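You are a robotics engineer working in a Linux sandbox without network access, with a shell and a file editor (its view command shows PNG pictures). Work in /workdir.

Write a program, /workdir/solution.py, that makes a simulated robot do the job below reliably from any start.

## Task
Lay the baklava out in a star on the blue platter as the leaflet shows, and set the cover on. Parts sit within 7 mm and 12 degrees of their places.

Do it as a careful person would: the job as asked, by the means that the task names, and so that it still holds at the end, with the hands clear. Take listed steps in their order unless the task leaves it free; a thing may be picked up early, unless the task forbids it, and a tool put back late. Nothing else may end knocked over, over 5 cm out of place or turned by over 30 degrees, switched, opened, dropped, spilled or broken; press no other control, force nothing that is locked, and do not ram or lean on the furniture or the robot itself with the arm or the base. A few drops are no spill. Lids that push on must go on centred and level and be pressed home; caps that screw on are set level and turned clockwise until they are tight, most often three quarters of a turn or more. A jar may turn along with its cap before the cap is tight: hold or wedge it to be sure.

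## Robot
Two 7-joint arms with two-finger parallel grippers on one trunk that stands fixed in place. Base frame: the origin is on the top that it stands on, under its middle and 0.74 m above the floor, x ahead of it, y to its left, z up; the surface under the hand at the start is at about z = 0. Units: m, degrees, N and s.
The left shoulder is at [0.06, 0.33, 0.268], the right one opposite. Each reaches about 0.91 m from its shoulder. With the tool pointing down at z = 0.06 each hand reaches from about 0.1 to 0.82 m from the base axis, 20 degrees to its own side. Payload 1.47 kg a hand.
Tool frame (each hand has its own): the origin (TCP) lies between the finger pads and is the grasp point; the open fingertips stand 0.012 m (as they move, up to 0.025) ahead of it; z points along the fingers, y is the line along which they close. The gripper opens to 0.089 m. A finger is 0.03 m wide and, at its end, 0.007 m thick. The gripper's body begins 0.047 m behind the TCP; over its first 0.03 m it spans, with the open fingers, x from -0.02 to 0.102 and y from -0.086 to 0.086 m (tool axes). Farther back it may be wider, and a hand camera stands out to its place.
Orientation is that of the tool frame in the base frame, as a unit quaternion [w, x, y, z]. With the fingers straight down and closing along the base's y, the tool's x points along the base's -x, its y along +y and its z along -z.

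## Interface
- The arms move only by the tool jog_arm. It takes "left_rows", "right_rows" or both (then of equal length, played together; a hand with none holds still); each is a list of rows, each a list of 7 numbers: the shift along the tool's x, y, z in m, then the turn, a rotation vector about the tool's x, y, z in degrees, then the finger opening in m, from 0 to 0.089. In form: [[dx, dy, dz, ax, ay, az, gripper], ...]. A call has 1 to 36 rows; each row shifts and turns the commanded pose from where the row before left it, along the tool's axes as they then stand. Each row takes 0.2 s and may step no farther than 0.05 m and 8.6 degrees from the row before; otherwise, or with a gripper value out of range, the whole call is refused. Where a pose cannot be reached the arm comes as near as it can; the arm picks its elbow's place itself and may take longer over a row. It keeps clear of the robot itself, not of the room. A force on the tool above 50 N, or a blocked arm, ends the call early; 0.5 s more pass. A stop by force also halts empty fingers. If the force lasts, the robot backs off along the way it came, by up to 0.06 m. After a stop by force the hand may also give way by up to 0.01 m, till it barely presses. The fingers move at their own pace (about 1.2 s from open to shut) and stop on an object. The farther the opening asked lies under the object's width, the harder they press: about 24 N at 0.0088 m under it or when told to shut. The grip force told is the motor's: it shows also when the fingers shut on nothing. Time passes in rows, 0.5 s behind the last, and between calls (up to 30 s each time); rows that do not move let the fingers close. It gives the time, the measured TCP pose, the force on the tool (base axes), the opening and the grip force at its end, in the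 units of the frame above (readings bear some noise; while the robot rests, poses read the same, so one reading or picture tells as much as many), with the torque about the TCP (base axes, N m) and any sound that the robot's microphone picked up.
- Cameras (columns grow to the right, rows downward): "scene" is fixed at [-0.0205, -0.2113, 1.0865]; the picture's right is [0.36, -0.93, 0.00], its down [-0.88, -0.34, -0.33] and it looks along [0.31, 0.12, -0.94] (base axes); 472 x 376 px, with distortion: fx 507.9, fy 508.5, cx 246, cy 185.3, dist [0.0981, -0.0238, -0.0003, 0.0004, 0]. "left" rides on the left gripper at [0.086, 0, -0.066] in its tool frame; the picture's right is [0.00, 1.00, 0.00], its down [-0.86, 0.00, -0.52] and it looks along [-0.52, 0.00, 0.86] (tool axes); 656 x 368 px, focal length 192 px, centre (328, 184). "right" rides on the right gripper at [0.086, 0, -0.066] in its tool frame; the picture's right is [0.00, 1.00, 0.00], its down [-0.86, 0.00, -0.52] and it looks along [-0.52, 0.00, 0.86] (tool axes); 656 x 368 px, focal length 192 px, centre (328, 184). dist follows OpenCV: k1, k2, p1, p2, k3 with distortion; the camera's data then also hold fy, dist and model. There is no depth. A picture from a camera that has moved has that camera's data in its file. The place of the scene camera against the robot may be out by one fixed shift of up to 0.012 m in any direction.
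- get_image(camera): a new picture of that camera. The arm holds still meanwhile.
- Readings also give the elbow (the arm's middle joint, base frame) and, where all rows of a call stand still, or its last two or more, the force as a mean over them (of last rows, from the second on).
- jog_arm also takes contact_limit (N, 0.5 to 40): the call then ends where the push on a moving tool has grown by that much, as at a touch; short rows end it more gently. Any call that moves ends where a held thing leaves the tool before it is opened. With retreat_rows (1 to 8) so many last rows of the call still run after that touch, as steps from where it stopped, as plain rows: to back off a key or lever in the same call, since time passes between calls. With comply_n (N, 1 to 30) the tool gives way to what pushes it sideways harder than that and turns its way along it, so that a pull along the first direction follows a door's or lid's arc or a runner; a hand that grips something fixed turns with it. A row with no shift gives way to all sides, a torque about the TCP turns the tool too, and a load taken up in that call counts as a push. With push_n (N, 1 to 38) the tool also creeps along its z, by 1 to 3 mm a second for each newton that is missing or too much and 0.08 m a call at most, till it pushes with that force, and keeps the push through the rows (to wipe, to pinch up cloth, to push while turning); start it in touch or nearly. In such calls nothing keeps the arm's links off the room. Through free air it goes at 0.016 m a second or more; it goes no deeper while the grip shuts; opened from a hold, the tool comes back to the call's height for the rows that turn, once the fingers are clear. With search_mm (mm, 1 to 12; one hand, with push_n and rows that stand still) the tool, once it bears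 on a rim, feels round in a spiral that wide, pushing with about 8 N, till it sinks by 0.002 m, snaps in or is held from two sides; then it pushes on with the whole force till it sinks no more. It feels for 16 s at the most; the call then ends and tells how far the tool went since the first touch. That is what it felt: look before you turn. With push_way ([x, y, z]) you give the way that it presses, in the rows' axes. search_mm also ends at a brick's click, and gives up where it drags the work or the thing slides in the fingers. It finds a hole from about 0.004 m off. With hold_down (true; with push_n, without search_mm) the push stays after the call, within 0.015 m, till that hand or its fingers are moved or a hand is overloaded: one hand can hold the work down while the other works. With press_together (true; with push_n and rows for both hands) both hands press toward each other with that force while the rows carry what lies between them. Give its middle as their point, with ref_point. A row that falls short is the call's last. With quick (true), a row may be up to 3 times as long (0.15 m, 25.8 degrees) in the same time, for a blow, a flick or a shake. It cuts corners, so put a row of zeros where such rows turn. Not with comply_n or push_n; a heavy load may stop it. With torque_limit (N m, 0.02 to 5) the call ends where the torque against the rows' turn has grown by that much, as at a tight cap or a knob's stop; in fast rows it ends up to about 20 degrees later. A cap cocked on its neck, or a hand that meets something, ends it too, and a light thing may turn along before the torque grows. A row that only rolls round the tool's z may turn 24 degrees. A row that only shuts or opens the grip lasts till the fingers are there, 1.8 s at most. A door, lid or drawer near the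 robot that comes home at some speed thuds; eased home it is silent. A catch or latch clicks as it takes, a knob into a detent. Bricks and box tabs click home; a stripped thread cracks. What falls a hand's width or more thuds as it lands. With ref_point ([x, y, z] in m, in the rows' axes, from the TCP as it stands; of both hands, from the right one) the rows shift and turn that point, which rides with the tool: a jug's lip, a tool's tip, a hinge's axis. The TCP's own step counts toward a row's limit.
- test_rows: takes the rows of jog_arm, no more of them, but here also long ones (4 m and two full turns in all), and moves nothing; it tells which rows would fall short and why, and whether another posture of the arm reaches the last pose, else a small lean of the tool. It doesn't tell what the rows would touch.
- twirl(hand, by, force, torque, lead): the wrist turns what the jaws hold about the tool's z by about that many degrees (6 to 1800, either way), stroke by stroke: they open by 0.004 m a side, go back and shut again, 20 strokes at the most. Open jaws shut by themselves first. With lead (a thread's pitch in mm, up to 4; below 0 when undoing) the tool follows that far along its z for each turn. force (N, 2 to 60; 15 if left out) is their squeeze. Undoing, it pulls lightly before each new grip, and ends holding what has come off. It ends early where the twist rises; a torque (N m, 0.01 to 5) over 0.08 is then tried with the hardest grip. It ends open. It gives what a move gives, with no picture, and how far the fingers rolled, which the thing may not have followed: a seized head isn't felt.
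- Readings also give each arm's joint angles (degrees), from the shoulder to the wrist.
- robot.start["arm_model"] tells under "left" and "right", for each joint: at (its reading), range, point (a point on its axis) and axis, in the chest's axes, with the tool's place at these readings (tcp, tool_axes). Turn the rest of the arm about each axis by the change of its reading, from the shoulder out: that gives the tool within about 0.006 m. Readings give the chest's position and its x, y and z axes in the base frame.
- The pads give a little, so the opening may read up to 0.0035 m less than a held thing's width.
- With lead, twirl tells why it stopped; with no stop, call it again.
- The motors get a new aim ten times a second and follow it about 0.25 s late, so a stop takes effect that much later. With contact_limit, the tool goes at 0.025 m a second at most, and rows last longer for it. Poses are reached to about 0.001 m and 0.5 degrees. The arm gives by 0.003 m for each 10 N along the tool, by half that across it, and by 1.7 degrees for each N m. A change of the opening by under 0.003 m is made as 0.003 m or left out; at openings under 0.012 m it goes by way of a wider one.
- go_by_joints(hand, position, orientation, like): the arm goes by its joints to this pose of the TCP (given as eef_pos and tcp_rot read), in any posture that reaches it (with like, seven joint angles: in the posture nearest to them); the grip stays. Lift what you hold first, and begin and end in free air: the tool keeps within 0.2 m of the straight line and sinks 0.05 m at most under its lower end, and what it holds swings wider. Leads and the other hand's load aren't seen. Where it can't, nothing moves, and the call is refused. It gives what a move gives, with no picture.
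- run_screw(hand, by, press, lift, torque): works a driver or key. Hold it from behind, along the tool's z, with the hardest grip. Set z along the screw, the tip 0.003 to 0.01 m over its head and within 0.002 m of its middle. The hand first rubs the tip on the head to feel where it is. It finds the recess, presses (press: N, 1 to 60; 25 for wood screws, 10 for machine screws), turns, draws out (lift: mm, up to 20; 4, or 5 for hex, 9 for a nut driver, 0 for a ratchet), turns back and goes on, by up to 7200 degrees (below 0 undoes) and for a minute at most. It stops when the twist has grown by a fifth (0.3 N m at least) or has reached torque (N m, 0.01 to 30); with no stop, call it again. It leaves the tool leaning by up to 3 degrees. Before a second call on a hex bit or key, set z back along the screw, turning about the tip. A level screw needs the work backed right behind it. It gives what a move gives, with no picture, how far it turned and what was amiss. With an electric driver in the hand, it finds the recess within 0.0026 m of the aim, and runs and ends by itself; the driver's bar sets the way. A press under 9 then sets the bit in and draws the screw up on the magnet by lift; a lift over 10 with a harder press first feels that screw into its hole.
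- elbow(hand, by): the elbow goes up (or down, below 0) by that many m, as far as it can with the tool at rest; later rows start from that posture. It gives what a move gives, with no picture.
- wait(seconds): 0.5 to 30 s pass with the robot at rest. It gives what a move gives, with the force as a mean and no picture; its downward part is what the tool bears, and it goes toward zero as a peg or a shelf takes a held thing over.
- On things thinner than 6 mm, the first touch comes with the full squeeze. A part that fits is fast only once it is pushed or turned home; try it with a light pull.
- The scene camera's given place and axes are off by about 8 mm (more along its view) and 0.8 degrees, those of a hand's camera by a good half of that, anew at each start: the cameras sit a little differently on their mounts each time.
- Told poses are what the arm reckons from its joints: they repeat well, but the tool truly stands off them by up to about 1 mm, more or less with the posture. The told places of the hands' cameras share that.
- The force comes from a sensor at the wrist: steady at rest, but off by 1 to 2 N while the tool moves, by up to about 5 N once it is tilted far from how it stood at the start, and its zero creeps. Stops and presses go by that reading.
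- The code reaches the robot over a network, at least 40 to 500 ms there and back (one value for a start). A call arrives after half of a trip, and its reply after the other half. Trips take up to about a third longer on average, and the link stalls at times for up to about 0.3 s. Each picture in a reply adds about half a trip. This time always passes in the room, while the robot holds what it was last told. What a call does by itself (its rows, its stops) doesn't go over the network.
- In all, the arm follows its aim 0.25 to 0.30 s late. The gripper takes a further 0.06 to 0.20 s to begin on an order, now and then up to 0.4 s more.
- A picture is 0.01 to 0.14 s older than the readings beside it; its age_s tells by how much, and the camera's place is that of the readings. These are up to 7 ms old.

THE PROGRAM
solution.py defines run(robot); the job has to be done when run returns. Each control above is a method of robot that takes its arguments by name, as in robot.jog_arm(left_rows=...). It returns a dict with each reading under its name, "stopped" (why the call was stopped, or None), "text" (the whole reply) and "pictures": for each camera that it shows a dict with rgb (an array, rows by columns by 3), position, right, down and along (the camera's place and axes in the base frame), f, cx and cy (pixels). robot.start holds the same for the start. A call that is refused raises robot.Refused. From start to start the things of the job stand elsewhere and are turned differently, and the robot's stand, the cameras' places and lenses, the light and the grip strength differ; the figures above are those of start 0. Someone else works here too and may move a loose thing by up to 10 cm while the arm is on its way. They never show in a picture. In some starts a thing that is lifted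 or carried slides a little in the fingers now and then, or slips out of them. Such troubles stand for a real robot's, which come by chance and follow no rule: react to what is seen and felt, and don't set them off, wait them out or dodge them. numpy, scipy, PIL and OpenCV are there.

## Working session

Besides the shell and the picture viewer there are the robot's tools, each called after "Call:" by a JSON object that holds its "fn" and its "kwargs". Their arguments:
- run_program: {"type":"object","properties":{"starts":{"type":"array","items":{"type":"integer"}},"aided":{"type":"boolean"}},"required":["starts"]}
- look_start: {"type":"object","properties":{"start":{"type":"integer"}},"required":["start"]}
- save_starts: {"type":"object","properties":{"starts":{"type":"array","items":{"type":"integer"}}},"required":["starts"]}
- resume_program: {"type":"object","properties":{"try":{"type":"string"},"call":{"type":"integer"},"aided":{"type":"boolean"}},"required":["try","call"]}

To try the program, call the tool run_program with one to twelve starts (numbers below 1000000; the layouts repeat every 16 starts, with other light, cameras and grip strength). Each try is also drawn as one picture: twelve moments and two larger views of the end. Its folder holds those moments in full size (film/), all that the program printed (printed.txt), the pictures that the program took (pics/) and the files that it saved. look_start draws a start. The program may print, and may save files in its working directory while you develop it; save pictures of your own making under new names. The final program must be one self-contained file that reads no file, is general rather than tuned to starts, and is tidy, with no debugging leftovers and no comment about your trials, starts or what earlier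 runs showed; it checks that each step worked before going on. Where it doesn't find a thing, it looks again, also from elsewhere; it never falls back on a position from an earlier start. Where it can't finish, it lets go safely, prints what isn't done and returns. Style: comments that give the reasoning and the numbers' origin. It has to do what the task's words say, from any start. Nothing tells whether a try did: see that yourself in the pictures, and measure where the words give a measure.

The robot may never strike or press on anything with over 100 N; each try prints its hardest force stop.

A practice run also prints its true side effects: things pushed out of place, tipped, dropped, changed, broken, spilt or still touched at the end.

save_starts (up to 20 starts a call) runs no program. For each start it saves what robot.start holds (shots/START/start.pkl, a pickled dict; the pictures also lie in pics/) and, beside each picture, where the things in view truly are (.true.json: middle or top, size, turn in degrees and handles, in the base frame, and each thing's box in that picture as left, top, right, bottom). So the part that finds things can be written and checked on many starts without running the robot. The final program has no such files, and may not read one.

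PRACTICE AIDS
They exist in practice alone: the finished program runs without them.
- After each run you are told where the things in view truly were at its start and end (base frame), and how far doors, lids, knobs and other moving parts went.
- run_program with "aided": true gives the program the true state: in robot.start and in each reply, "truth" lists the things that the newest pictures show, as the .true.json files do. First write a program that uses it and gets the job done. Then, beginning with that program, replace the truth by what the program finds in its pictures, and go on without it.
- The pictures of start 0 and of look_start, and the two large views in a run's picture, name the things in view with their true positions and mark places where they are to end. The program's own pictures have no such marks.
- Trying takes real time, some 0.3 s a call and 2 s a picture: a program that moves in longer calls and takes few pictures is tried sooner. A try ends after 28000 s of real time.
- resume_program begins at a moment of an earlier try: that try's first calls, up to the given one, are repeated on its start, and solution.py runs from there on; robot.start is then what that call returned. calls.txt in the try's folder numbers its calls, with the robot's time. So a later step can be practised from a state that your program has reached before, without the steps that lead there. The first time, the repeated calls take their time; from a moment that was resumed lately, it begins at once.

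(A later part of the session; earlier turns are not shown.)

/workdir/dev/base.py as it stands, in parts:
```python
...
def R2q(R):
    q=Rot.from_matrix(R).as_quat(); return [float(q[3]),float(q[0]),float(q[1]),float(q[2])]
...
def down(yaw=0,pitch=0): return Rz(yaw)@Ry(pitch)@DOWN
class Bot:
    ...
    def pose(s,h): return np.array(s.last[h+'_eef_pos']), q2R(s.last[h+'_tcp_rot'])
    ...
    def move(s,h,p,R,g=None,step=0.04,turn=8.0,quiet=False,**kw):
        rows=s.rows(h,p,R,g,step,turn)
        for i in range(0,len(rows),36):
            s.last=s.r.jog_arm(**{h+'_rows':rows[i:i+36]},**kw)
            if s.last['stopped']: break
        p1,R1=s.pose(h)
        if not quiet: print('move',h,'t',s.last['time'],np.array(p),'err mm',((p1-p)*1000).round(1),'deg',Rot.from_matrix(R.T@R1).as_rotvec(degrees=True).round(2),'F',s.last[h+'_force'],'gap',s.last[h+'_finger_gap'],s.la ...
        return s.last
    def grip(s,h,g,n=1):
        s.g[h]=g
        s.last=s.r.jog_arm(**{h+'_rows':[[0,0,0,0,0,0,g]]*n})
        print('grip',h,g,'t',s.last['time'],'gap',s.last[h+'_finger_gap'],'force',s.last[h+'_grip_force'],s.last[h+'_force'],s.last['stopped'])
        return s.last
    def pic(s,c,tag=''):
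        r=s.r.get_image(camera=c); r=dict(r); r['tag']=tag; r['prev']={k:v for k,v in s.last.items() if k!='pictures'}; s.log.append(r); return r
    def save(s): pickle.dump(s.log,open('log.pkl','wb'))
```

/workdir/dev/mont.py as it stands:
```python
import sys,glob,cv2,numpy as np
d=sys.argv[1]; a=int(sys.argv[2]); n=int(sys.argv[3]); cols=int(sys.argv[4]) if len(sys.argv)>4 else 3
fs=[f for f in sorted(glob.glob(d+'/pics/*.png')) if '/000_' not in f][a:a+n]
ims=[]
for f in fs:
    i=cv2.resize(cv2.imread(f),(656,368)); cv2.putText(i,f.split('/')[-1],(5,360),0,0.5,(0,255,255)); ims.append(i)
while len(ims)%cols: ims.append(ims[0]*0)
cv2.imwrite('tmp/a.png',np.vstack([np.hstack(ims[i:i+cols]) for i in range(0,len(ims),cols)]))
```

View /workdir/tmp/a.png

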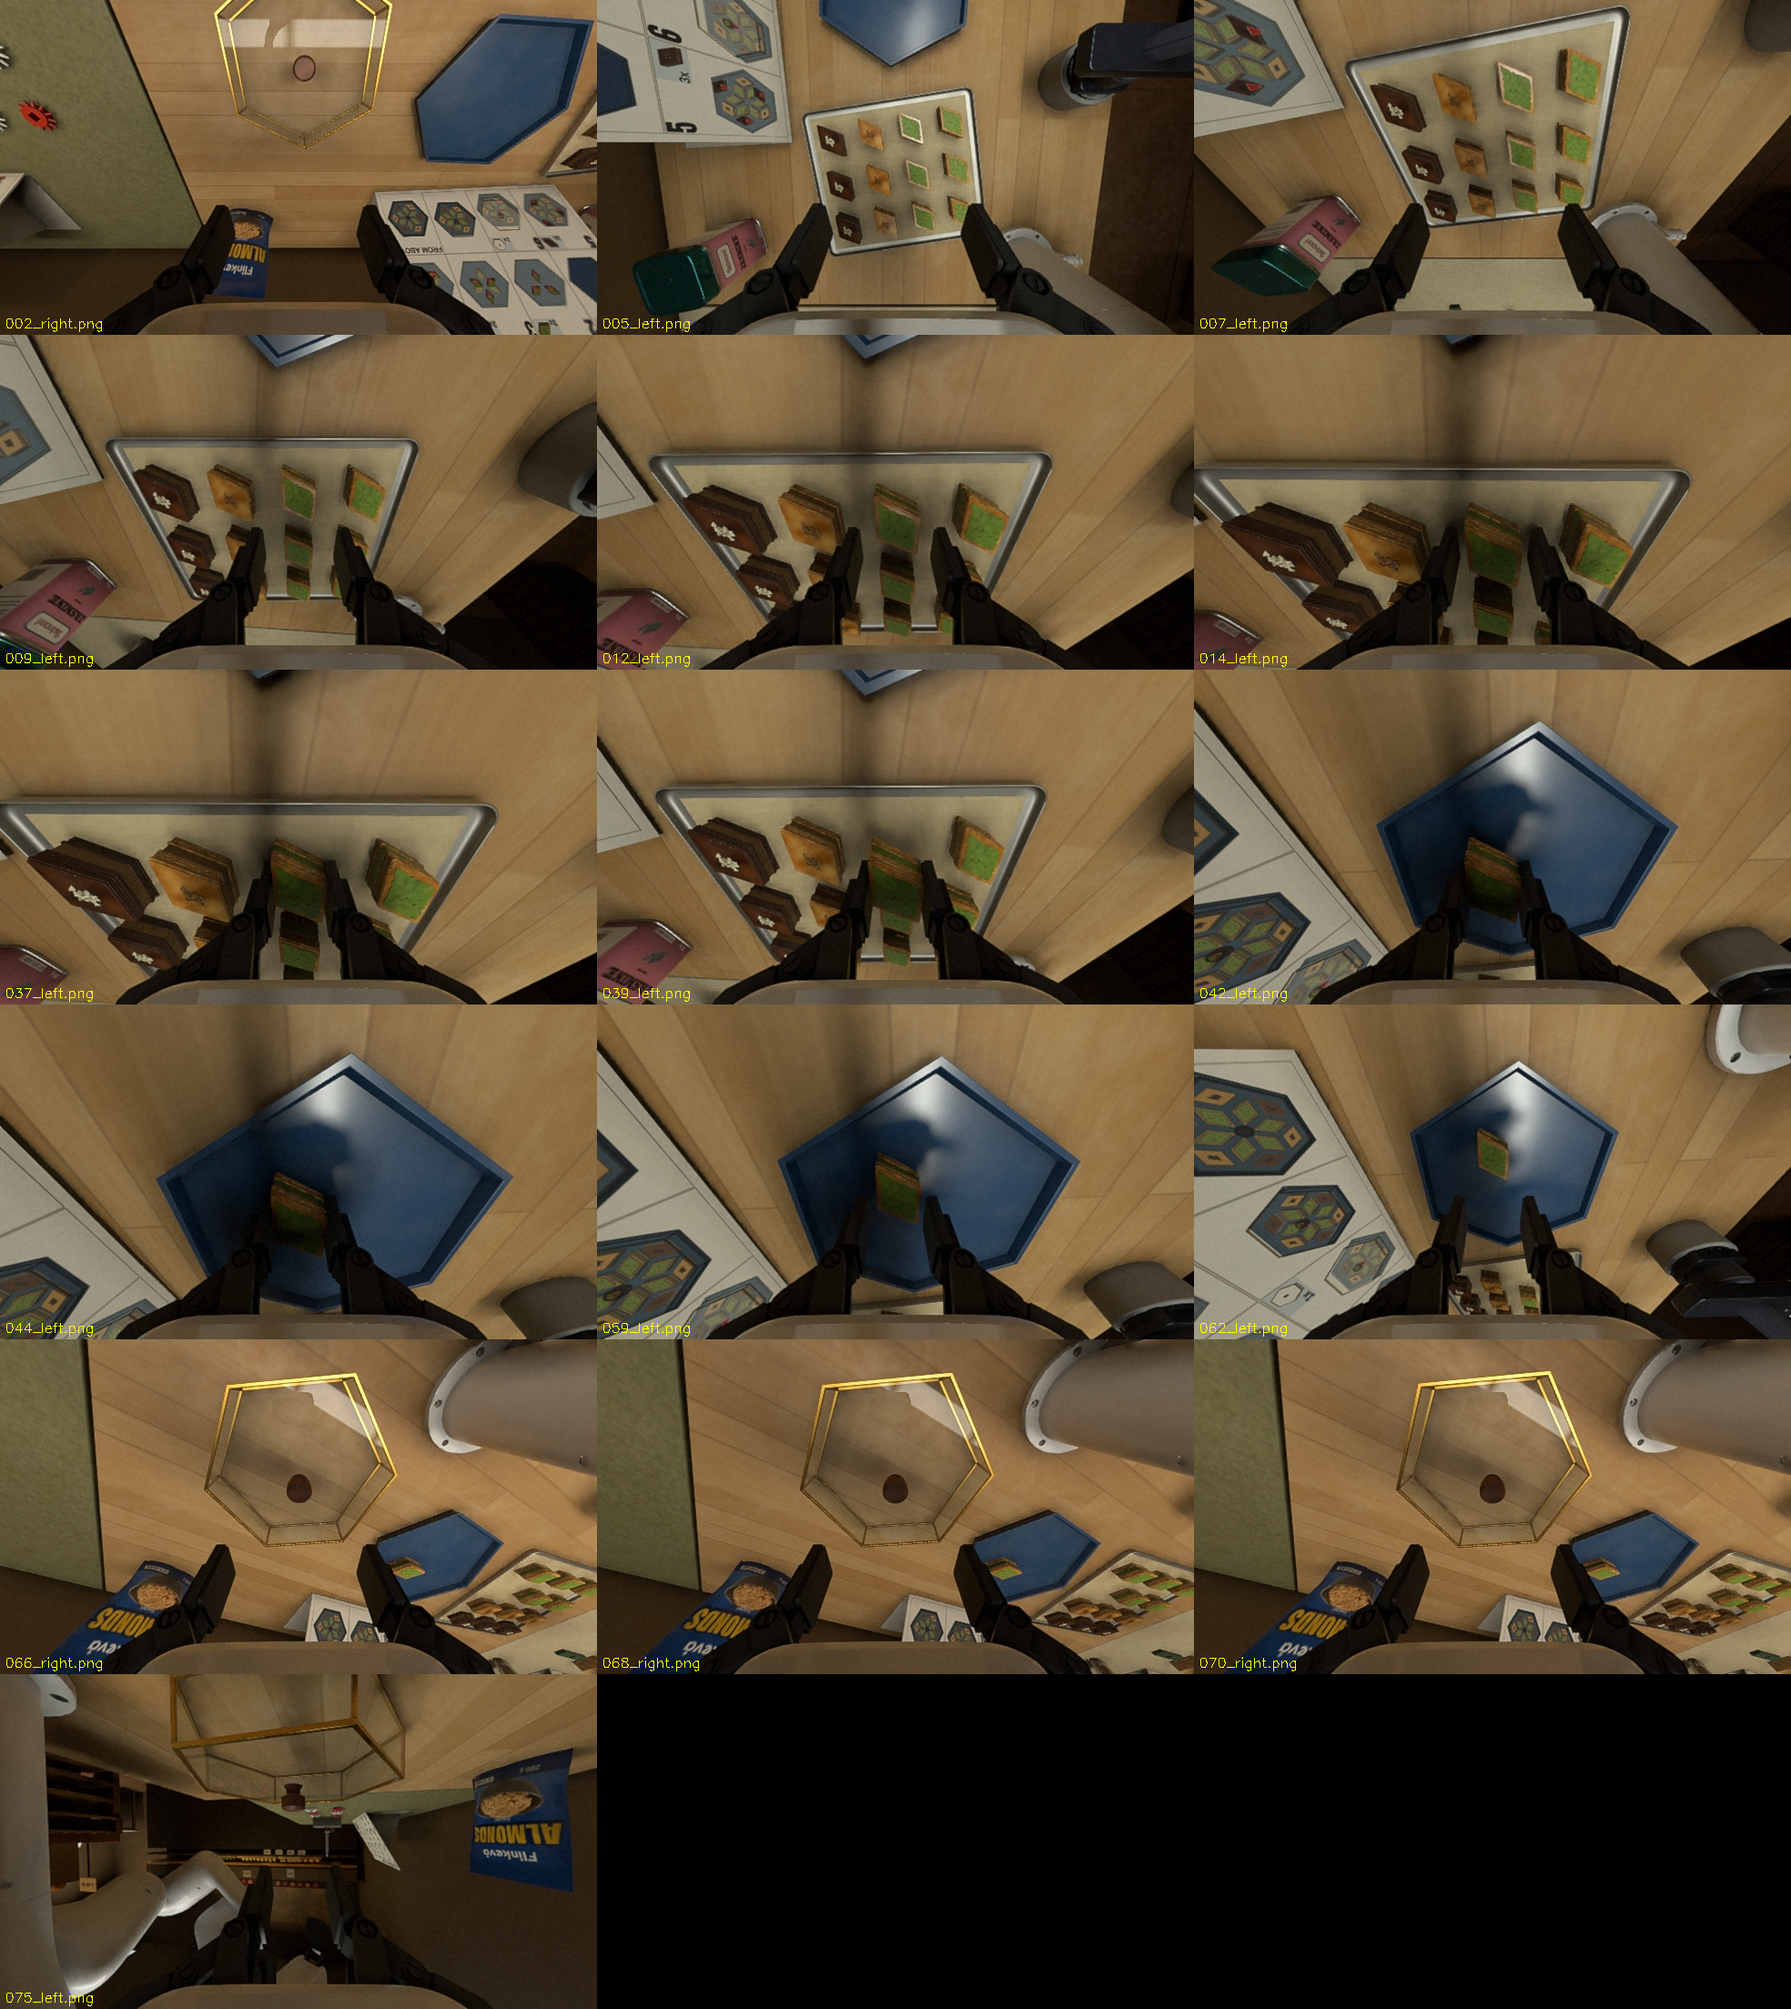

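```bash
cd /workdir; cat > dev/kin.py <<'EOF'
from scipy.optimize import least_squares
class Kin:
    def __init__(s,start,h):
        m=start['arm_model'][h]; s.at=np.array(m['at']); s.rng=np.array(m['range']); c=np.array(start['chest position'])
        s.pt=np.array(m['point'])+c; s.ax=np.array(m['axis']); s.ax/=np.linalg.norm(s.ax,axis=1)[:,None]; s.tcp=np.array(m['tcp'])+c; s.R=np.array(m['tool_axes']).T
    def fk(s,q):
        Rs=Rot.from_rotvec(s.ax*np.radians(np.array(q)-s.at)[:,None]).as_matrix()
        R=np.eye(3); t=np.zeros(3); P=[];A=[]
        for i in range(7):
            P.append(R@s.pt[i]+t); A.append(R@s.ax[i])
            t=t+R@(s.pt[i]-Rs[i]@s.pt[i]); R=R@Rs[i]
        return R@s.tcp+t,R@s.R,np.array(P),np.array(A)
    def ik(s,p,R,q0,w=0.0005):
        def f(q):
            a,b,_,_=s.fk(q); return np.r_[(a-p)*1000,Rot.from_matrix(R.T@b).as_rotvec(degrees=True)*3,w*(q-q0)]
        r=least_squares(f,np.clip(q0,s.rng[:,0]+2,s.rng[:,1]-2),bounds=(s.rng[:,0]+1,s.rng[:,1]-1))
        return r.x,np.linalg.norm(r.fun[:6])
EOF
cat > dev/t1.py <<'EOF'
exec(open('dev/base.py').read()); exec(open('dev/kin.py').read())
d=pickle.load(open('shots/0/start.pkl','rb'))
for h in ['left','right']:
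    k=Kin(d,h); print(*k.fk([0,0,0,90,0,90,0]),sep='\n')
k=Kin(d,'left')
print(k.fk([41.5, 40.4, 26.1, 97.4, -23.2, 47.7, -14.7])[0])
for r in [0.12,0.145,0.17,0.2,0.22,0.25,0.3,0.6,0.68,0.7,0.72]:
    for q0 in ([0,0,0,150,0,30,-90],[-60,40,90,170,-60,60,-90],[0,30,0,170,170,20,90]):
        q,e=k.ik(np.array([0.06+r,0.33,0.034]),down(90),np.array(q0,float)); print(r,q.round(0),round(e,2),k.fk(q)[2][[3,5]].ravel().round(2))
EOF
python3 dev/t1.py
cat > dev/e3.py <<'EOF'
def run(robot):
    b=Bot(robot)
    T=robot.start['truth']
    P=[t for t in T if t['name'].endswith(' baklava')]
    b.move('right',[0.38,-0.4,0.26],down(-90))
    h='left'
    b.last=robot.go_by_joints(hand=h,position=[0.36,0.33,0.2],orientation=R2q(down(90)),like=[0,-30,0,150,0,60,-90]); print(b.last['text'])
    def test(h,p,R):
        p0,R0=b.pose(h)
        t0=time.time()
        r=robot.test_rows(**{h+'_rows':[[float(v) for v in (*(R0.T@(np.array(p)-p0)),*Rot.from_matrix(R0.T@R).as_rotvec(degrees=True),0.05)]]})
        return {k:v for k,v in r.items() if k not in('truth','text','pictures')},round(time.time()-t0,2)
    b.grip(h,0.05)
    for t in P[:6]:
        for dy in (150,210,330,30):
            print(t['centre'],t['yaw']+dy,test(h,[*t['centre'][:2],0.034],down(t['yaw']+dy)))
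    for t in P[:3]:
        for dy in (150,210):
            try:
                b.last=robot.go_by_joints(hand=h,position=[*t['centre'][:2],0.13],orientation=R2q(down(t['yaw']+dy))); print(t['centre'],dy,b.last['time'],b.last['left_joint angles'],b.last['left_elbow'],b.last['stopped'])
                print(test(h,[*t['centre'][:2],0.034],down(t['yaw']+dy))); b.pic('scene')
            except robot.Refused as e: print(t['centre'],dy,'refused',e)
EOF
cat dev/base.py dev/e3.py > solution.py
```

```text
[0.5311 0.3302 0.392 ]
[[ 1.      0.      0.0001]
 [ 0.     -1.      0.0001]
 [ 0.0001 -0.0001 -1.    ]]
[[0.06   0.3301 0.2682]
 [0.06   0.3301 0.2682]
 [0.0601 0.3301 0.5612]
 [0.1125 0.3301 0.5612]
 [0.455  0.3301 0.6388]
 [0.455  0.3301 0.6388]
 [0.531  0.3302 0.5418]]
[[ 0.      0.     -1.    ]
 [-0.      1.      0.    ]
 [ 0.     -0.     -1.    ]
 [-0.0001  1.      0.0001]
 [-1.      0.     -0.0001]
 [ 0.      1.      0.    ]
 [-0.0001 -0.0001  1.    ]]
[ 0.5309 -0.3299  0.3919]
[[ 1.      0.0001 -0.    ]
 [ 0.0001 -1.      0.0001]
 [-0.     -0.0001 -1.    ]]
[[ 0.06   -0.3299  0.2682]
 [ 0.06   -0.3299  0.2682]
 [ 0.06   -0.3299  0.5613]
 [ 0.1124 -0.3299  0.5612]
 [ 0.455  -0.3299  0.6387]
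 [ 0.455  -0.3299  0.6387]
 [ 0.531  -0.3299  0.5417]]
[[ 0.      0.      1.    ]
 [-0.0001  1.      0.    ]
 [ 0.0001  0.      1.    ]
 [-0.0001  1.      0.    ]
 [ 1.      0.0001 -0.    ]
 [-0.0001  1.      0.0001]
 [-0.      0.0001 -1.    ]]
[ 0.324  -0.1979  0.0352]
0.12 [  47. -115.  -89.  180.  -82.  121.  -40.] 30.91 [-0.08  0.56  0.15  0.18  0.39  0.29]
0.12 [-133.  117.   90.  180.  -82.  123.  -40.] 30.77 [-0.08  0.56  0.14  0.18  0.39  0.29]
0.12 [ 15. -12. -11. 169. 174. -23.  99.] 0.0 [0.05 0.34 0.57 0.25 0.32 0.28]
0.145 [  46. -115.  -91.  180.  -87.  118.  -42.] 18.04 [-0.08  0.56  0.14  0.19  0.39  0.29]
0.145 [-134.  117.   88.  180.  -87.  120.  -42.] 18.0 [-0.08  0.55  0.13  0.19  0.39  0.29]
0.145 [ 21.  -8. -18. 164. 174. -23.  99.] 0.0 [0.08 0.34 0.57 0.28 0.32 0.28]
0.17 [  46. -110.  -91.  180.  -90.  111.  -43.] 5.11 [-0.09  0.57  0.17  0.19  0.39  0.28]
0.17 [-134.  110.   89.  180.  -90.  111.  -43.] 5.12 [-0.09  0.57  0.17  0.19  0.39  0.28]
0.17 [ 42.  -4. -39. 159. 174. -24.  98.] 0.0 [0.1  0.34 0.56 0.31 0.32 0.28]
0.2 [ 29. -37. -48. 180. -48.  37. -61.] 0.0 [-0.05  0.44  0.52  0.19  0.37  0.28]
0.2 [-133.   58.  107.  177.  -72.   59.  -46.] 0.0 [-0.07  0.54  0.43  0.2   0.38  0.28]
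0.2 [-52.   3.  54. 153. 174. -25.  98.] 0.0 [0.12 0.34 0.56 0.34 0.32 0.28]
0.22 [  0. -24.   0. 179.   0.  25. -90.] 0.0 [-0.01  0.33  0.56  0.2   0.33  0.28]
0.22 [-126.   54.  105.  173.  -71.   56.  -45.] 0.0 [-0.03  0.54  0.45  0.23  0.38  0.28]
0.22 [-26.   6.  28. 149. 174. -26.  97.] 0.0 [0.14 0.34 0.56 0.36 0.32 0.28]
0.25 [  0. -17.   0. 173.   0.  23. -90.] 0.0 [0.03 0.33 0.56 0.23 0.33 0.28]
0.25 [-118.   47.  101.  167.  -68.   51.  -44.] 0.0 [0.01 0.54 0.47 0.26 0.38 0.28]
0.25 [-15.  10.  17. 143. 174. -28.  97.] 0.0 [0.16 0.34 0.55 0.39 0.32 0.28]
0.3 [  0.  -7.   0. 164.  -0.  23. -90.] 0.0 [0.08 0.33 0.57 0.28 0.33 0.28]
0.3 [-105.   37.   94.  158.  -61.   43.  -47.] 0.0 [0.07 0.51 0.5  0.3  0.38 0.28]
0.3 [ -9.  17.  11. 133. 174. -31.  97.] 0.0 [0.19 0.34 0.53 0.44 0.32 0.28]
0.6 [  0.  39.   0.  95.  -0.  46. -90.] 0.0 [0.28 0.33 0.46 0.58 0.33 0.28]
0.6 [-45.  60.  61.  92. -57.  64. -59.] 0.0 [0.28 0.48 0.39 0.6  0.37 0.28]
0.6 [-10.  88.  89.  26.  90. -87. 106.] 14.21 [0.36 0.33 0.28 0.71 0.31 0.28]
0.68 [  0.  55.   0.  66.  -0.  59. -90.] 0.0 [0.33 0.33 0.39 0.66 0.33 0.28]
0.68 [-30.  72.  61.  62. -60.  75. -67.] 0.0 [0.33 0.43 0.33 0.67 0.36 0.28]
0.68 [-10.  87.  86.  27.  90. -75. 107.] 58.88 [0.36 0.33 0.28 0.71 0.31 0.29]
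0.7 [  0.  61.   0.  55.  -0.  64. -90.] 0.0 [0.34 0.33 0.36 0.68 0.33 0.28]
0.7 [-25.  76.  62.  51. -61.  78. -70.] 0.0 [0.34 0.41 0.31 0.69 0.36 0.28]
0.7 [-10.  87.  85.  27.  90. -72. 107.] 69.93 [0.36 0.33 0.28 0.71 0.31 0.29]
0.72 [  0.  71.   0.  37.  -0.  72. -90.] 0.0 [0.35 0.33 0.31 0.7  0.33 0.28]
0.72 [-15.  82.  63.  33. -63.  83. -76.] 0.0 [0.36 0.36 0.29 0.71 0.35 0.28]
0.72 [-10.  87.  84.  27.  90. -69. 108.] 80.97 [0.36 0.33 0.28 0.71 0.31 0.29]
```

Call:
{"fn": "run_program", "kwargs": {"starts": [12], "aided": true}}

```text
start 12: the program ran to its end; ended at 27 s after 41 calls; force stops 0; side effects: none; picture: runs/005_start12/film.png
truly, at the start (base frame, m): six-sided platter middle [0.345, 0.032, 0.009], turned -87.0 degrees; pistachio baklava middle [0.173, 0.417, 0.017], turned -55.0 degrees; pistachio baklava middle [0.179, 0.339, 0.017], turned -55.0 degrees; pistachio baklava middle [0.186, 0.26, 0.017], turned -55.0 degrees; pistachio baklava middle [0.241, 0.423, 0.017], turned -55.0 degrees; pistachio baklava middle [0.247, 0.344, 0.017], turned -55.0 degrees; pistachio baklava middle [0.254, 0.265, 0.017], turned -55.0 degrees; walnut baklava middle [0.308, 0.428, 0.017], turned -55.0 degrees; chocolate baklava middle [0.376, 0.434, 0.017], turned -55.0 degrees; walnut baklava middle [0.315, 0.35, 0.017], turned -55.0 degrees; chocolate baklava middle [0.383, 0.355, 0.017], turned -55.0 degrees; walnut baklava middle [0.321, 0.271, 0.017], turned -55.0 degrees; chocolate baklava middle [0.389, 0.277, 0.017], turned -55.0 degrees; platter cover middle [0.289, -0.3, 0.042], turned 1.0 degrees; leaflet middle [0.606, 0.106, 0.133], turned -86.0 degrees; mill crank middle [0.251, 0.949, 0.022], turned -96.0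 degrees
truly, at the end (base frame, m): six-sided platter middle [0.345, 0.032, 0.009], turned -87.0 degrees; pistachio baklava middle [0.173, 0.417, 0.017], turned -55.0 degrees; pistachio baklava middle [0.179, 0.339, 0.017], turned -55.0 degrees; pistachio baklava middle [0.186, 0.26, 0.017], turned -55.0 degrees; pistachio baklava middle [0.241, 0.423, 0.017], turned -55.0 degrees; pistachio baklava middle [0.247, 0.344, 0.017], turned -55.0 degrees; pistachio baklava middle [0.254, 0.265, 0.017], turned -55.0 degrees; walnut baklava middle [0.308, 0.428, 0.017], turned -55.0 degrees; chocolate baklava middle [0.376, 0.434, 0.017], turned -55.0 degrees; walnut baklava middle [0.315, 0.35, 0.017], turned -55.0 degrees; chocolate baklava middle [0.383, 0.355, 0.017], turned -55.0 degrees; walnut baklava middle [0.321, 0.271, 0.017], turned -55.0 degrees; chocolate baklava middle [0.389, 0.277, 0.017], turned -55.0 degrees; platter cover middle [0.289, -0.3, 0.042], turned 1.0 degrees; baklava tray middle [0.281, 0.347, 0.006], turned -85.0 degrees; bag of almonds middle [0.593, -0.426, 0.095], turned -102.0 degrees
 and 4.0 degrees; another posture of the arm reaches the last pose)'}, 0.81)
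[0.247, 0.344, 0.017] 95.0 ({'stopped': None, 'every row is in reach': ''}, 0.37)
[0.247, 0.344, 0.017] 155.0 ({'stopped': None, 'every row is in reach': ''}, 0.47)
[0.247, 0.344, 0.017] 275.0 ({'stopped': None, 'left hand would fall short': 'row 1 (row 1: joint 2, 7 at its end (1 is at the shoulder); short by 0.043 m and 37.0 degrees; another posture of the arm reaches the last pose)'}, 0.92)
[0.247, 0.344, 0.017] -25.0 ({'stopped': None, 'every row is in reach': ''}, 0.76)
[0.254, 0.265, 0.017] 95.0 ({'stopped': None, 'every row is in reach': ''}, 0.51)
[0.254, 0.265, 0.017] 155.0 ({'stopped': None, 'every row is in reach': ''}, 0.58)
[0.254, 0.265, 0.017] 275.0 ({'stopped': None, 'left hand would fall short': 'row 1 (row 1: joint 2, 7 at its end (1 is at the shoulder); short by 0.023 m and 20.0 degrees; another posture of the arm reaches the last pose)'}, 1.0)
[0.254, 0.265, 0.017] -25.0 ({'stopped': None, 'every row is in reach': ''}, 0.28)
[0.173, 0.417, 0.017] 150 17.6 [-3.5, -93.5, -36.9, 179.6, -36.9, 93.9, -88.6] [-0.2361, 0.344, 0.292] None
({'stopped': None, 'left hand would fall short': 'row 1 (row 1: joint 2, 4 at its end (1 is at the shoulder); short by 0.061 m and 0.0 degrees; another posture of the arm reaches the last pose)'}, 0.32)
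[0.173, 0.417, 0.017] 210 20.3 [-3.8, -93.4, -36.8, 179.6, -36.8, 93.8, -28.8] [-0.236, 0.342, 0.292] None
({'stopped': None, 'left hand would fall short': 'row 1 (row 1: joint 2, 4 at its end (1 is at the shoulder); short by 0.061 m and 0.0 degrees; no clear posture reaches the last pose from here; it does with the tool turned by [-14.0, -5.0, 0.0] degrees about the base axes)'}, 0.41)
[0.179, 0.339, 0.017] 150 refused it found no way there; nothing moved
[0.179, 0.339, 0.017] 210 refused it found no way there; nothing moved
[0.186, 0.26, 0.017] 150 23.6 [61.3, -91.2, -35.0, 179.6, -35.2, 91.7, -23.8] [-0.0551, 0.6018, 0.305] None
({'stopped': None, 'left hand would fall short': 'row 1 (row 1: joint 2, 4 at its end (1 is at the shoulder); short by 0.061 m and 0.0 degrees; another posture of the arm reaches the last pose)'}, 0.24)
[0.186, 0.26, 0.017] 210 26.2 [51.2, -86.2, -25.6, 180.8, -25.8, 85.6, 26.4] [-0.1039, 0.5691, 0.335] None
({'stopped': None, 'left hand would fall short': 'row 1 (row 1: joint 2, 4 at its end (1 is at the shoulder); short by 0.061 m and 0.0 degrees; another posture of the arm reaches the last pose)'}, 0.38)
```

```bash
cd /workdir; sed -n '1,10p;21,38p' runs/005_start12/printed.txt | sed "s/'stopped': None, 'left hand would fall short'//; s/(1 is at the shoulder)//"; python3 -c "
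import json,numpy as np
for s in range(16):
    T={}
    for c in ['scene','left','right']:
        for t in json.load(open(f'shots/{s}/pics/000_{c}.true.json'))['things']:
            T[(t['name'],tuple(t['centre']))]=t
    b=np.array([t['centre'][:2] for t in T.values() if t['name'].endswith('baklava')])
    dl=np.linalg.norm(b-[.06,.33],axis=1); dr=np.linalg.norm(b-[.06,-.33],axis=1)
    c=np.array([t['centre'][:2] for t in T.values() if t['name'].endswith('cover')][0])
    print(s,[(round(float(a),3),round(float(c),3)) for a,c in zip(dl,dr) if a<0.22],'cover',np.linalg.norm(c-[.06,-.33]).round(3))
"; python3 dev/mont.py runs/005_start12 0 4 2
```

```text
move right t 3.1 [ 0.38 -0.4   0.26] err mm [-0.5  0.1  0.6] deg [0.08 0.08 0.  ] F [0.4, 0.4, 0.0] gap 0.0888 0.1 [0.2, -29.8, -10.6, 138.8, -5.4, 70.7, -97.2] None []
time: 8.0
left_eef_pos: [0.3595, 0.3304, 0.2003]
left_tcp_rot: [0.002, -0.706, 0.708, -0.001]
left_force: [-0.1, -0.2, 0.5]
left_wrist_torque: [0.03, -0.01, 0.0]
left_finger_gap: 0.0888
left_grip_force: 0.1
left_joint angles: [1.6, -32.9, -1.4, 151.4, -1.0, 61.3, -89.2]
left_elbow: [-0.055, 0.334, 0.5429]
grip left 0.05 t 9.5 gap 0.05 force 0.0 [0.2, -0.1, 0.5] None
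[0.173, 0.417, 0.017] 95.0 ({: 'row 1 (row 1: joint 2, 4 at its end ; short by 0.045 m and 1.0 degrees; another posture of the arm reaches the last pose)'}, 0.56)
[0.173, 0.417, 0.017] 155.0 ({: 'row 1 (row 1: joint 2, 4 at its end ; short by 0.045 m and 11.0 degrees; no clear posture reaches the last pose from here; it does with the tool turned by [-14.0, -5.0, 0.0] degrees about the base axes)'}, 0.58)
[0.173, 0.417, 0.017] 275.0 ({: 'row 1 (row 1: joint 2, 7 at its end ; short by 0.083 m and 54.0 degrees; another posture of the arm reaches the last pose)'}, 0.92)
[0.173, 0.417, 0.017] -25.0 ({: "row 1 (row 1: the arm would meet the robot's body; short by 0.079 m and 34.0 degrees; no clear posture reaches the last pose from here; it does with the tool turned by [-14.0, 6.0, 0.0] degrees about the base axes)"}, 0.79)
[0.179, 0.339, 0.017] 95.0 ({: 'row 1 (row 1: joint 4 at its end ; short by 0.057 m and 1.0 degrees; no clear posture reaches the last pose from here)'}, 0.69)
[0.179, 0.339, 0.017] 155.0 ({: 'row 1 (row 1: joint 2, 4 at its end ; short by 0.053 m and 13.0 degrees; no clear posture reaches the last pose from here; it does with the tool turned by [-14.0, 6.0, 0.0] degrees about the base axes)'}, 0.61)
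[0.179, 0.339, 0.017] 275.0 ({: 'row 1 (row 1: joint 2, 4, 7 at its end ; short by 0.059 m and 41.0 degrees; no clear posture reaches the last pose from here)'}, 0.99)
[0.179, 0.339, 0.017] -25.0 ({: "row 1 (row 1: the arm would meet the robot's body; short by 0.078 m and 37.0 degrees; no clear posture reaches the last pose from here; it does with the tool turned by [-27.0, 13.0, 0.0] degrees about the base axes)"}, 0.8)
[0.186, 0.26, 0.017] 95.0 ({: 'row 1 (row 1: joint 2, 4 at its end ; short by 0.04 m and 1.0 degrees; another posture of the arm reaches the last pose)'}, 0.57)
[0.186, 0.26, 0.017] 155.0 ({: 'row 1 (row 1: joint 2, 4 at its end ; short by 0.04 m and 10.0 degrees; another posture of the arm reaches the last pose)'}, 0.58)
[0.186, 0.26, 0.017] 275.0 ({: 'row 1 (row 1: joint 2, 4 at its end ; short by 0.038 m and 25.0 degrees; another posture of the arm reaches the last pose)'}, 1.01)
[0.186, 0.26, 0.017] -25.0 ({: "row 1 (row 1: the arm would meet the robot's body; short by 0.053 m and 24.0 degrees; no clear posture reaches the last pose from here; it does with the tool turned by [-10.0, 28.0, 0.0] degrees about the base axes)"}, 0.72)
[0.241, 0.423, 0.017] 95.0 ({'stopped': None, 'every row is in reach': ''}, 0.27)
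[0.241, 0.423, 0.017] 155.0 ({'stopped': None, 'every row is in reach': ''}, 0.38)
[0.241, 0.423, 0.017] 275.0 ({: 'row 1 (row 1: joint 2, 7 at its end ; short by 0.064 m and 49.0 degrees; another posture of the arm reaches the last pose)'}, 1.51)
[0.241, 0.423, 0.017] -25.0 ({: 'row 1 (row 1: joint 7 at its end ; short by 0.009 m and 4.0 degrees; another posture of the arm reaches the last pose)'}, 0.81)
[0.247, 0.344, 0.017] 95.0 ({'stopped': None, 'every row is in reach': ''}, 0.37)
0 [(0.158, 0.573), (0.209, 0.601)] cover 0.245
1 [(0.127, 0.665), (0.151, 0.587), (0.205, 0.51), (0.195, 0.679), (0.212, 0.602)] cover 0.318
2 [(0.163, 0.591), (0.213, 0.513)] cover 0.26
3 [(0.15, 0.687), (0.157, 0.609), (0.199, 0.53), (0.218, 0.698)] cover 0.236
4 [(0.159, 0.566), (0.21, 0.59)] cover 0.293
5 [(0.184, 0.613)] cover 0.331
6 [(0.156, 0.612), (0.195, 0.533)] cover 0.262
7 [(0.17, 0.602), (0.216, 0.526)] cover 0.3
8 [(0.124, 0.667), (0.145, 0.588), (0.198, 0.509), (0.191, 0.677), (0.205, 0.6)] cover 0.265
9 [(0.153, 0.583), (0.219, 0.513), (0.204, 0.616)] cover 0.272
10 [(0.146, 0.585), (0.203, 0.507), (0.205, 0.601)] cover 0.299
11 [(0.176, 0.577)] cover 0.288
12 [(0.143, 0.755), (0.119, 0.68), (0.144, 0.603), (0.203, 0.774), (0.188, 0.699), (0.205, 0.626)] cover 0.231
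13 [(0.212, 0.515), (0.202, 0.616)] cover 0.26
14 [(0.133, 0.619), (0.186, 0.544), (0.195, 0.643)] cover 0.269
15 [(0.165, 0.576), (0.218, 0.605)] cover 0.353
```

View /workdir/tmp/a.png

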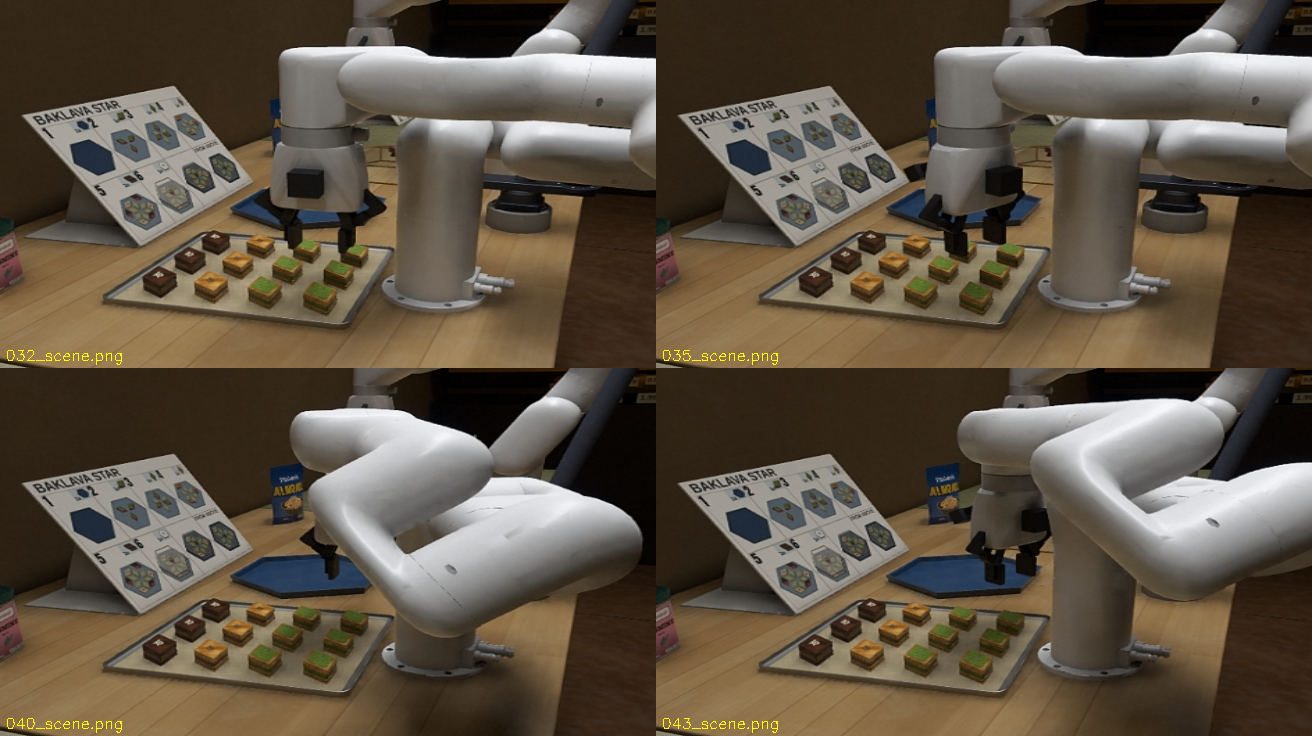

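```bash
cd /workdir; cat > dev/e4.py <<'EOF'
def run(robot):
    b=Bot(robot)
    b.move('left',[0.22,0.65,0.3],down(0))
    h='right'
    b.move(h,[0.35,-0.1,0.22],down(-90))
    b.last=robot.elbow(hand=h,by=0.2); print(b.last['time'],b.last['right_joint angles'],b.last['stopped'],b.last['text'][-300:])
    # track commanded pose
    rng=np.random.default_rng(0)
    cmd=b.pose(h); real=b.pose
    for i in range(10):
        p=np.array([0.35,-0.1,0.2])+rng.uniform(-.03,.03,3); R=down(-90+rng.uniform(-10,10))
        b.pose=lambda h:cmd
        rows=b.rows(h,p,R); b.pose=real
        b.last=robot.jog_arm(right_rows=rows); cmd=(p,R); p1,R1=b.pose(h)
        print('cmd-track',((p1-p)*1000).round(1),Rot.from_matrix(R.T@R1).as_rotvec(degrees=True).round(2))
    b.move(h,[0.43,-0.14,0.04],down(-60),g=0.034)
    b.move(h,[0.43,-0.14,0.015],down(-60),step=0.002,contact_limit=3); print(b.last['text'][-400:])
    b.move(h,[0.43,-0.14,0.16],down(-60),g=0.06)
    c=[0.289,-0.3]
    b.move(h,[*c,0.18],down(-90)); b.pic(h)
    b.move(h,[*c,0.125],down(-90)); b.pic(h)
    b.move(h,[*c,0.085],down(-90),step=0.01); b.pic(h)
    b.grip(h,0.0);b.grip(h,0.0,3); print(b.last['right_mean force']); b.pic(h)
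    b.move(h,[*c,0.135],down(-90),step=0.01); r=b.pic(h); print([t for t in r['truth'] if 'cover' in t['name']])
    b.grip(h,0.0,3); print(b.last['right_mean force'])
    b.move(h,[0.345,0.032,0.135],down(-118),step=0.02,turn=4); r=b.pic(h); print([t for t in r['truth'] if 'cover' in t['name']])
    b.move(h,[0.345,0.032,0.088],down(-118),step=0.003,contact_limit=5); r=b.pic(h); print([t for t in r['truth'] if 'cover' in t['name']])
    b.grip(h,0.06)
    b.move(h,[0.345,0.032,0.2],down(-118)); r=b.pic(h); print([t for t in r['truth'] if 'cover' in t['name']])
    for pos,lean in [([0.179,0.339],0),([0.173,0.417],18)]:
        R=down(-85,lean)
        b.move(h,[*pos,0.12],R,g=0.05); b.pic(h)
        b.move(h,[*pos,0.036],R,step=0.01); b.pic('scene')
        b.grip(h,0.0315,2); b.pic(h)
        if lean==0:
            b.grip(h,0.028,2)
        b.grip(h,0.05)
        b.move(h,[*pos,0.12],R,g=0.05); b.pic(h)
    b.save()
EOF
cat dev/base.py dev/e4.py > solution.py
```

```text
(no output)
```

Call:
{"fn": "run_program", "kwargs": {"starts": [12], "aided": true}}

```text
start 12: the program ran to its end; ended at 68 s after 54 calls; force stops 0; side effects: none; picture: runs/006_start12/film.png
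truly, at the start (base frame, m): six-sided platter middle [0.345, 0.032, 0.009], turned -87.0 degrees; pistachio baklava middle [0.173, 0.417, 0.017], turned -55.0 degrees; pistachio baklava middle [0.179, 0.339, 0.017], turned -55.0 degrees; pistachio baklava middle [0.186, 0.26, 0.017], turned -55.0 degrees; pistachio baklava middle [0.241, 0.423, 0.017], turned -55.0 degrees; pistachio baklava middle [0.247, 0.344, 0.017], turned -55.0 degrees; pistachio baklava middle [0.254, 0.265, 0.017], turned -55.0 degrees; walnut baklava middle [0.308, 0.428, 0.017], turned -55.0 degrees; chocolate baklava middle [0.376, 0.434, 0.017], turned -55.0 degrees; walnut baklava middle [0.315, 0.35, 0.017], turned -55.0 degrees; chocolate baklava middle [0.383, 0.355, 0.017], turned -55.0 degrees; walnut baklava middle [0.321, 0.271, 0.017], turned -55.0 degrees; chocolate baklava middle [0.389, 0.277, 0.017], turned -55.0 degrees; platter cover middle [0.289, -0.3, 0.042], turned 1.0 degrees; leaflet middle [0.606, 0.106, 0.133], turned -86.0 degrees; mill crank middle [0.251, 0.949, 0.022], turned -96.0 degrees
truly, at the end (base frame, m): six-sided platter middle [0.345, 0.032, 0.009], turned -87.0 degrees; pistachio baklava middle [0.173, 0.417, 0.017], turned -55.0 degrees; pistachio baklava middle [0.179, 0.339, 0.017], turned -55.0 degrees; pistachio baklava middle [0.186, 0.26, 0.017], turned -55.0 degrees; pistachio baklava middle [0.241, 0.423, 0.017], turned -55.0 degrees; pistachio baklava middle [0.247, 0.344, 0.017], turned -55.0 degrees; pistachio baklava middle [0.254, 0.265, 0.017], turned -55.0 degrees; walnut baklava middle [0.308, 0.428, 0.017], turned -55.0 degrees; chocolate baklava middle [0.376, 0.434, 0.017], turned -55.0 degrees; walnut baklava middle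 [0.315, 0.35, 0.017], turned -55.0 degrees; chocolate baklava middle [0.383, 0.355, 0.017], turned -55.0 degrees; walnut baklava middle [0.321, 0.271, 0.017], turned -55.0 degrees; chocolate baklava middle [0.389, 0.277, 0.017], turned -55.0 degrees; platter cover middle [0.345, 0.031, 0.049], turned -27.0 degrees; baklava tray middle [0.281, 0.347, 0.006], turned -85.0 degrees; leaflet middle [0.606, 0.106, 0.133], turned -86.0 degrees
6  0.1  -0.26] F [0.1, 0.1, -2.9] gap 0.0295 22.7 [21.6, 6.1, 30.9, 127.3, -4.4, 47.5, -6.9] None []
[{'name': 'platter cover', 'centre': [0.343, 0.033, 0.09], 'size': [0.25, 0.216, 0.083], 'yaw': -26.0, 'tilt': 0, 'foot_top_z': [0.047, 0.132]}]
move right t 45.1 [0.345 0.032 0.088] err mm [ 0.4 -0.5  4.4] deg [-0.1  -0.06  0.15] F [0.2, 0.0, -2.8] gap 0.0295 22.9 [22.5, 11.4, 29.6, 129.0, -8.7, 41.4, -3.7] stopped in row 16 (right hand): the force on the tool changed by as much as was asked; the commanded pose now lies on the row's line, as far along as the tool got []
[{'name': 'platter cover', 'centre': [0.345, 0.031, 0.049], 'size': [0.25, 0.216, 0.083], 'yaw': -26.0, 'tilt': 0, 'foot_top_z': [0.007, 0.09]}]
grip right 0.06 t 47.0 gap 0.0601 force 0.0 [0.1, 0.0, 0.1] None
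move right t 48.5 [0.345 0.032 0.2  ] err mm [ 0.7 -0.5  0.1] deg [-0.1  -0.06  0.15] F [0.1, 0.3, -0.3] gap 0.0601 0.0 [20.8, 0.1, 30.9, 121.6, -0.2, 58.3, -10.0] None []
[{'name': 'platter cover', 'centre': [0.345, 0.031, 0.049], 'size': [0.25, 0.216, 0.083], 'yaw': -27.0, 'tilt': 0, 'foot_top_z': [0.007, 0.09]}]
move right t 51.3 [0.179 0.339 0.12 ] err mm [  54.1 -100.4   26.5] deg [ 0.25 -0.23 10.68] F [0.2, -0.1, -0.1] gap 0.05 0.1 [44.9, 33.3, 35.6, 91.4, -20.9, 62.5, 1.6] None []
move right t 53.4 [0.179 0.339 0.036] err mm [  53.5 -100.   110.3] deg [ 0.25 -0.23 10.84] F [0.1, -0.1, -0.1] gap 0.05 0.1 [45.0, 33.4, 35.6, 91.3, -20.9, 62.5, 1.7] None []
grip right 0.0315 t 55.4 gap 0.0312 force 0.0 [0.1, -0.1, -0.2] None
grip right 0.028 t 56.9 gap 0.028 force 0.1 [0.1, -0.1, -0.2] None
grip right 0.05 t 58.3 gap 0.05 force 0.2 [0.0, 0.0, -0.2] None
move right t 59.3 [0.179 0.339 0.12 ] err mm [  53.3 -100.1   26.7] deg [ 0.25 -0.23 10.84] F [0.0, -0.1, -0.2] gap 0.05 0.1 [45.0, 33.3, 35.6, 91.3, -20.9, 62.6, 1.7] None []
move right t 60.6 [0.173 0.417 0.12 ] err mm [  59.4 -178.1   26.7] deg [ -1.45 -18.18  10.79] F [0.0, 0.0, -0.1] gap 0.05 0.0 [45.0, 33.3, 35.6, 91.3, -20.9, 62.6, 1.7] None []
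move right t 61.9 [0.173 0.417 0.036] err mm [  59.3 -178.1  110.7] deg [ -1.45 -18.18  10.79] F [0.0, -0.1, -0.2] gap 0.05 0.1 [45.0, 33.3, 35.6, 91.3, -20.9, 62.6, 1.7] None []
grip right 0.0315 t 63.9 gap 0.0312 force 0.1 [0.0, -0.1, -0.2] None
grip right 0.05 t 66.4 gap 0.05 force 0.0 [0.1, -0.1, 0.0] None
move right t 67.4 [0.173 0.417 0.12 ] err mm [  59.2 -177.8   25.7] deg [ -1.45 -18.18  10.79] F [0.0, -0.1, 0.1] gap 0.05 0.2 [45.0, 33.4, 35.6, 91.4, -20.9, 62.4, 1.8] None []
```

```bash
cd /workdir; head -45 runs/006_start12/printed.txt | cut -c1-330;  python3 dev/mont.py runs/006_start12 0 12 3
```

```text
move left t 1.1 [0.22 0.65 0.3 ] err mm [-0.5  0.3  0. ] deg [-0.23  0.11  0.  ] F [0.0, 0.0, 0.1] gap 0.0888 0.1 [-69.4, -23.8, 4.9, 128.2, 1.9, 75.4, 114.6] None []
move right t 4.3 [ 0.35 -0.1   0.22] err mm [ 0.1 -0.2  0.8] deg [0.   0.   0.16] F [0.3, -0.4, 0.0] gap 0.0888 0.2 [25.1, -19.1, 12.2, 137.0, 4.5, 61.8, -55.3] None []
5.4 [25.2, -19.0, 12.2, 137.0, 4.5, 61.8, -55.4] None ap: 0.0888
right_grip_force: 0.1
right_joint angles: [25.2, -19.0, 12.2, 137.0, 4.5, 61.8, -55.4]
right_elbow: [0.0129, -0.34, 0.562]
right hand out of reach, approached as far as the arm can: row 1
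chest position: [0.0, 0.0001, 0.2676]
chest axes: [[1.0, 0.0, 0.0], [0.0, 1.0, 0.0], [0.0, 0.0, 1.0]]
cmd-track [-0.   0.6  0.4] [-0.24  0.1  -0.26]
cmd-track [0.2 0.5 0.7] [-0.16 -0.01 -0.03]
cmd-track [ 0.3 -0.4  0.3] [-0.15  0.18 -0.13]
cmd-track [-0.1 -0.   0.6] [-0.15  0.17 -0.16]
cmd-track [0.4 0.4 0.6] [-0.24  0.08  0.24]
cmd-track [ 0.  -0.1  0.1] [-0.09  0.24  0.03]
cmd-track [ 0.7 -0.   0.1] [0.24 0.1  0.05]
cmd-track [-0.   0.8  0.4] [-0.24  0.25  0.21]
cmd-track [-0.1  0.4  0.4] [-0.15  0.33  0.02]
cmd-track [0.1 0.  0.2] [ 0.01  0.32 -0.09]
move right t 18.9 [ 0.43 -0.14  0.04] err mm [ 0.1 -0.3  0.8] deg [0.41 0.03 0.  ] F [0.1, 0.1, 0.1] gap 0.034 0.0 [20.9, 10.4, 6.0, 139.9, -2.2, 30.2, -91.2] None []
move right t 21.6 [ 0.43  -0.14   0.015] err mm [ 0.2 -0.4  9.9] deg [-0.06 -0.1   0.1 ] F [0.1, -0.1, 0.6] gap 0.034 0.1 [21.1, 12.8, 5.8, 140.4, -3.1, 26.7, -90.4] stopped in row 10 (right hand): the force on the tool changed by as much as was asked; the commanded pose now lies on the row's line, as far along as the tool got [
.8, 5.8, 140.4, -3.1, 26.7, -90.4]
right_elbow: [0.1659, -0.283, 0.542]
right joints allow a turn about the tool's z of: [310.0, -90.0]
chest position: [0.0, 0.0001, 0.2676]
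chest axes: [[1.0, 0.0, 0.0], [0.0, 1.0, 0.0], [0.0, 0.0, 1.0]]
stopped in row 10 (right hand): the force on the tool changed by as much as was asked; the commanded pose now lies on the row's line, as far along as the tool got
move right t 23.1 [ 0.43 -0.14  0.16] err mm [-1.5  0.1  0.4] deg [-0.31 -0.08  0.1 ] F [0.1, -0.1, 0.0] gap 0.0601 0.0 [20.2, -5.6, 7.1, 135.1, 0.7, 50.2, -93.1] None []
move right t 25.2 [ 0.289 -0.3    0.18 ] err mm [ 1.1 -0.3  0. ] deg [ 0.08  0.08 -0.32] F [0.1, -0.1, -0.2] gap 0.0601 0.2 [8.6, -49.2, -1.3, 163.8, -0.9, 65.4, -82.2] None []
move right t 26.8 [ 0.289 -0.3    0.125] err mm [ 0.  -0.8  0.2] deg [ 0.24 -0.08  0.  ] F [-0.1, -0.3, 0.2] gap 0.0601 0.0 [8.6, -43.8, -1.5, 170.7, -1.4, 53.3, -81.7] None []
move right t 28.9 [ 0.289 -0.3    0.085] err mm [0.  0.9 0.8] deg [ 0.08 -0.08  0.16] F [0.1, 0.0, 0.2] gap 0.0601 0.1 [8.9, -36.4, -1.6, 174.3, -1.5, 42.1, -81.0] None []
grip right 0.0 t 31.0 gap 0.0295 force 23.1 [-0.2, -0.1, 0.0] None
grip right 0.0 t 32.4 gap 0.0295 force 22.6 [-0.9, -0.4, 0.0] None
[-0.23, -0.27, 0.47]
move right t 34.5 [ 0.289 -0.3    0.135] err mm [0.5 0.4 0.1] deg [-0.16 -0.    0.16] F [0.1, 0.0, -3.0] gap 0.0295 23.2 [9.1, -45.5, -1.8, 169.8, -1.5, 55.5, -81.1] None []
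[{'name': 'platter cover', 'centre': [0.29, -0.301, 0.091], 'size': [0.25, 0.216, 0.083], 'yaw': 1.0, 'tilt': 0, 'foot_top_z': [0.049, 0.133]}]
grip right 0.0 t 36.4 gap 0.0295 force 23.1 [0.1, -0.1, -2.9] None
[0.07, -0.09, -2.92]
move right t 40.5 [0.345 0.032 0.135] err mm [-2.   0.9 -1.5] deg [-0.06  0.1  -0.26] F [0.1, 0.1, -2.9] gap 0.0295 22.7 [21.6, 6.1, 30.9, 127.3, -4.4, 47.5, -6.9] None []
[{'name': 'platter cover', 'centre': [0.343, 0.033, 0.09], 'size': [0.25, 0.216, 0.083], 'yaw': -26.0, 'tilt': 0, 'foot_top_z': [0.047, 0.132]}]
move right t 45.1 [0.345 0.032 0.088] err mm [ 0.4 -0.5  4.4] deg [-0.1  -0.06  0.15] F [0.2, 0.0, -2.8] gap 0.0295 22.9 [22.5, 11.4, 29.6, 129.0, -8.7, 41.4, -3.7] stopped in row 16 (right hand): the force on the tool changed by as much as was asked; the commanded pose now lies on the row's line, as far along as the tool got []
[{'name': 'platter cover', 'centre': [0.345, 0.031, 0.049], 'size': [0.25, 0.216, 0.083], 'yaw': -26.0, 'tilt': 0, 'foot_top_z': [0.007, 0.09]}]
grip right 0.06 t 47.0 gap 0.0601 force 0.0 [0.1, 0.0, 0.1] None
move right t 48.5 [0.345 0.032 0.2  ] err mm [ 0.7 -0.5  0.1] deg [-0.1  -0.06  0.15] F [0.1, 0.3, -0.3] gap 0.0601 0.0 [20.8, 0.1, 30.9, 121.6, -0.2, 58.3, -10.0] None []
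[{'name': 'platter cover', 'centre': [0.345, 0.031, 0.049], 'size': [0.25, 0.216, 0.083], 'yaw': -27.0, 'tilt': 0, 'foot_top_z': [0.007, 0.09]}]
```

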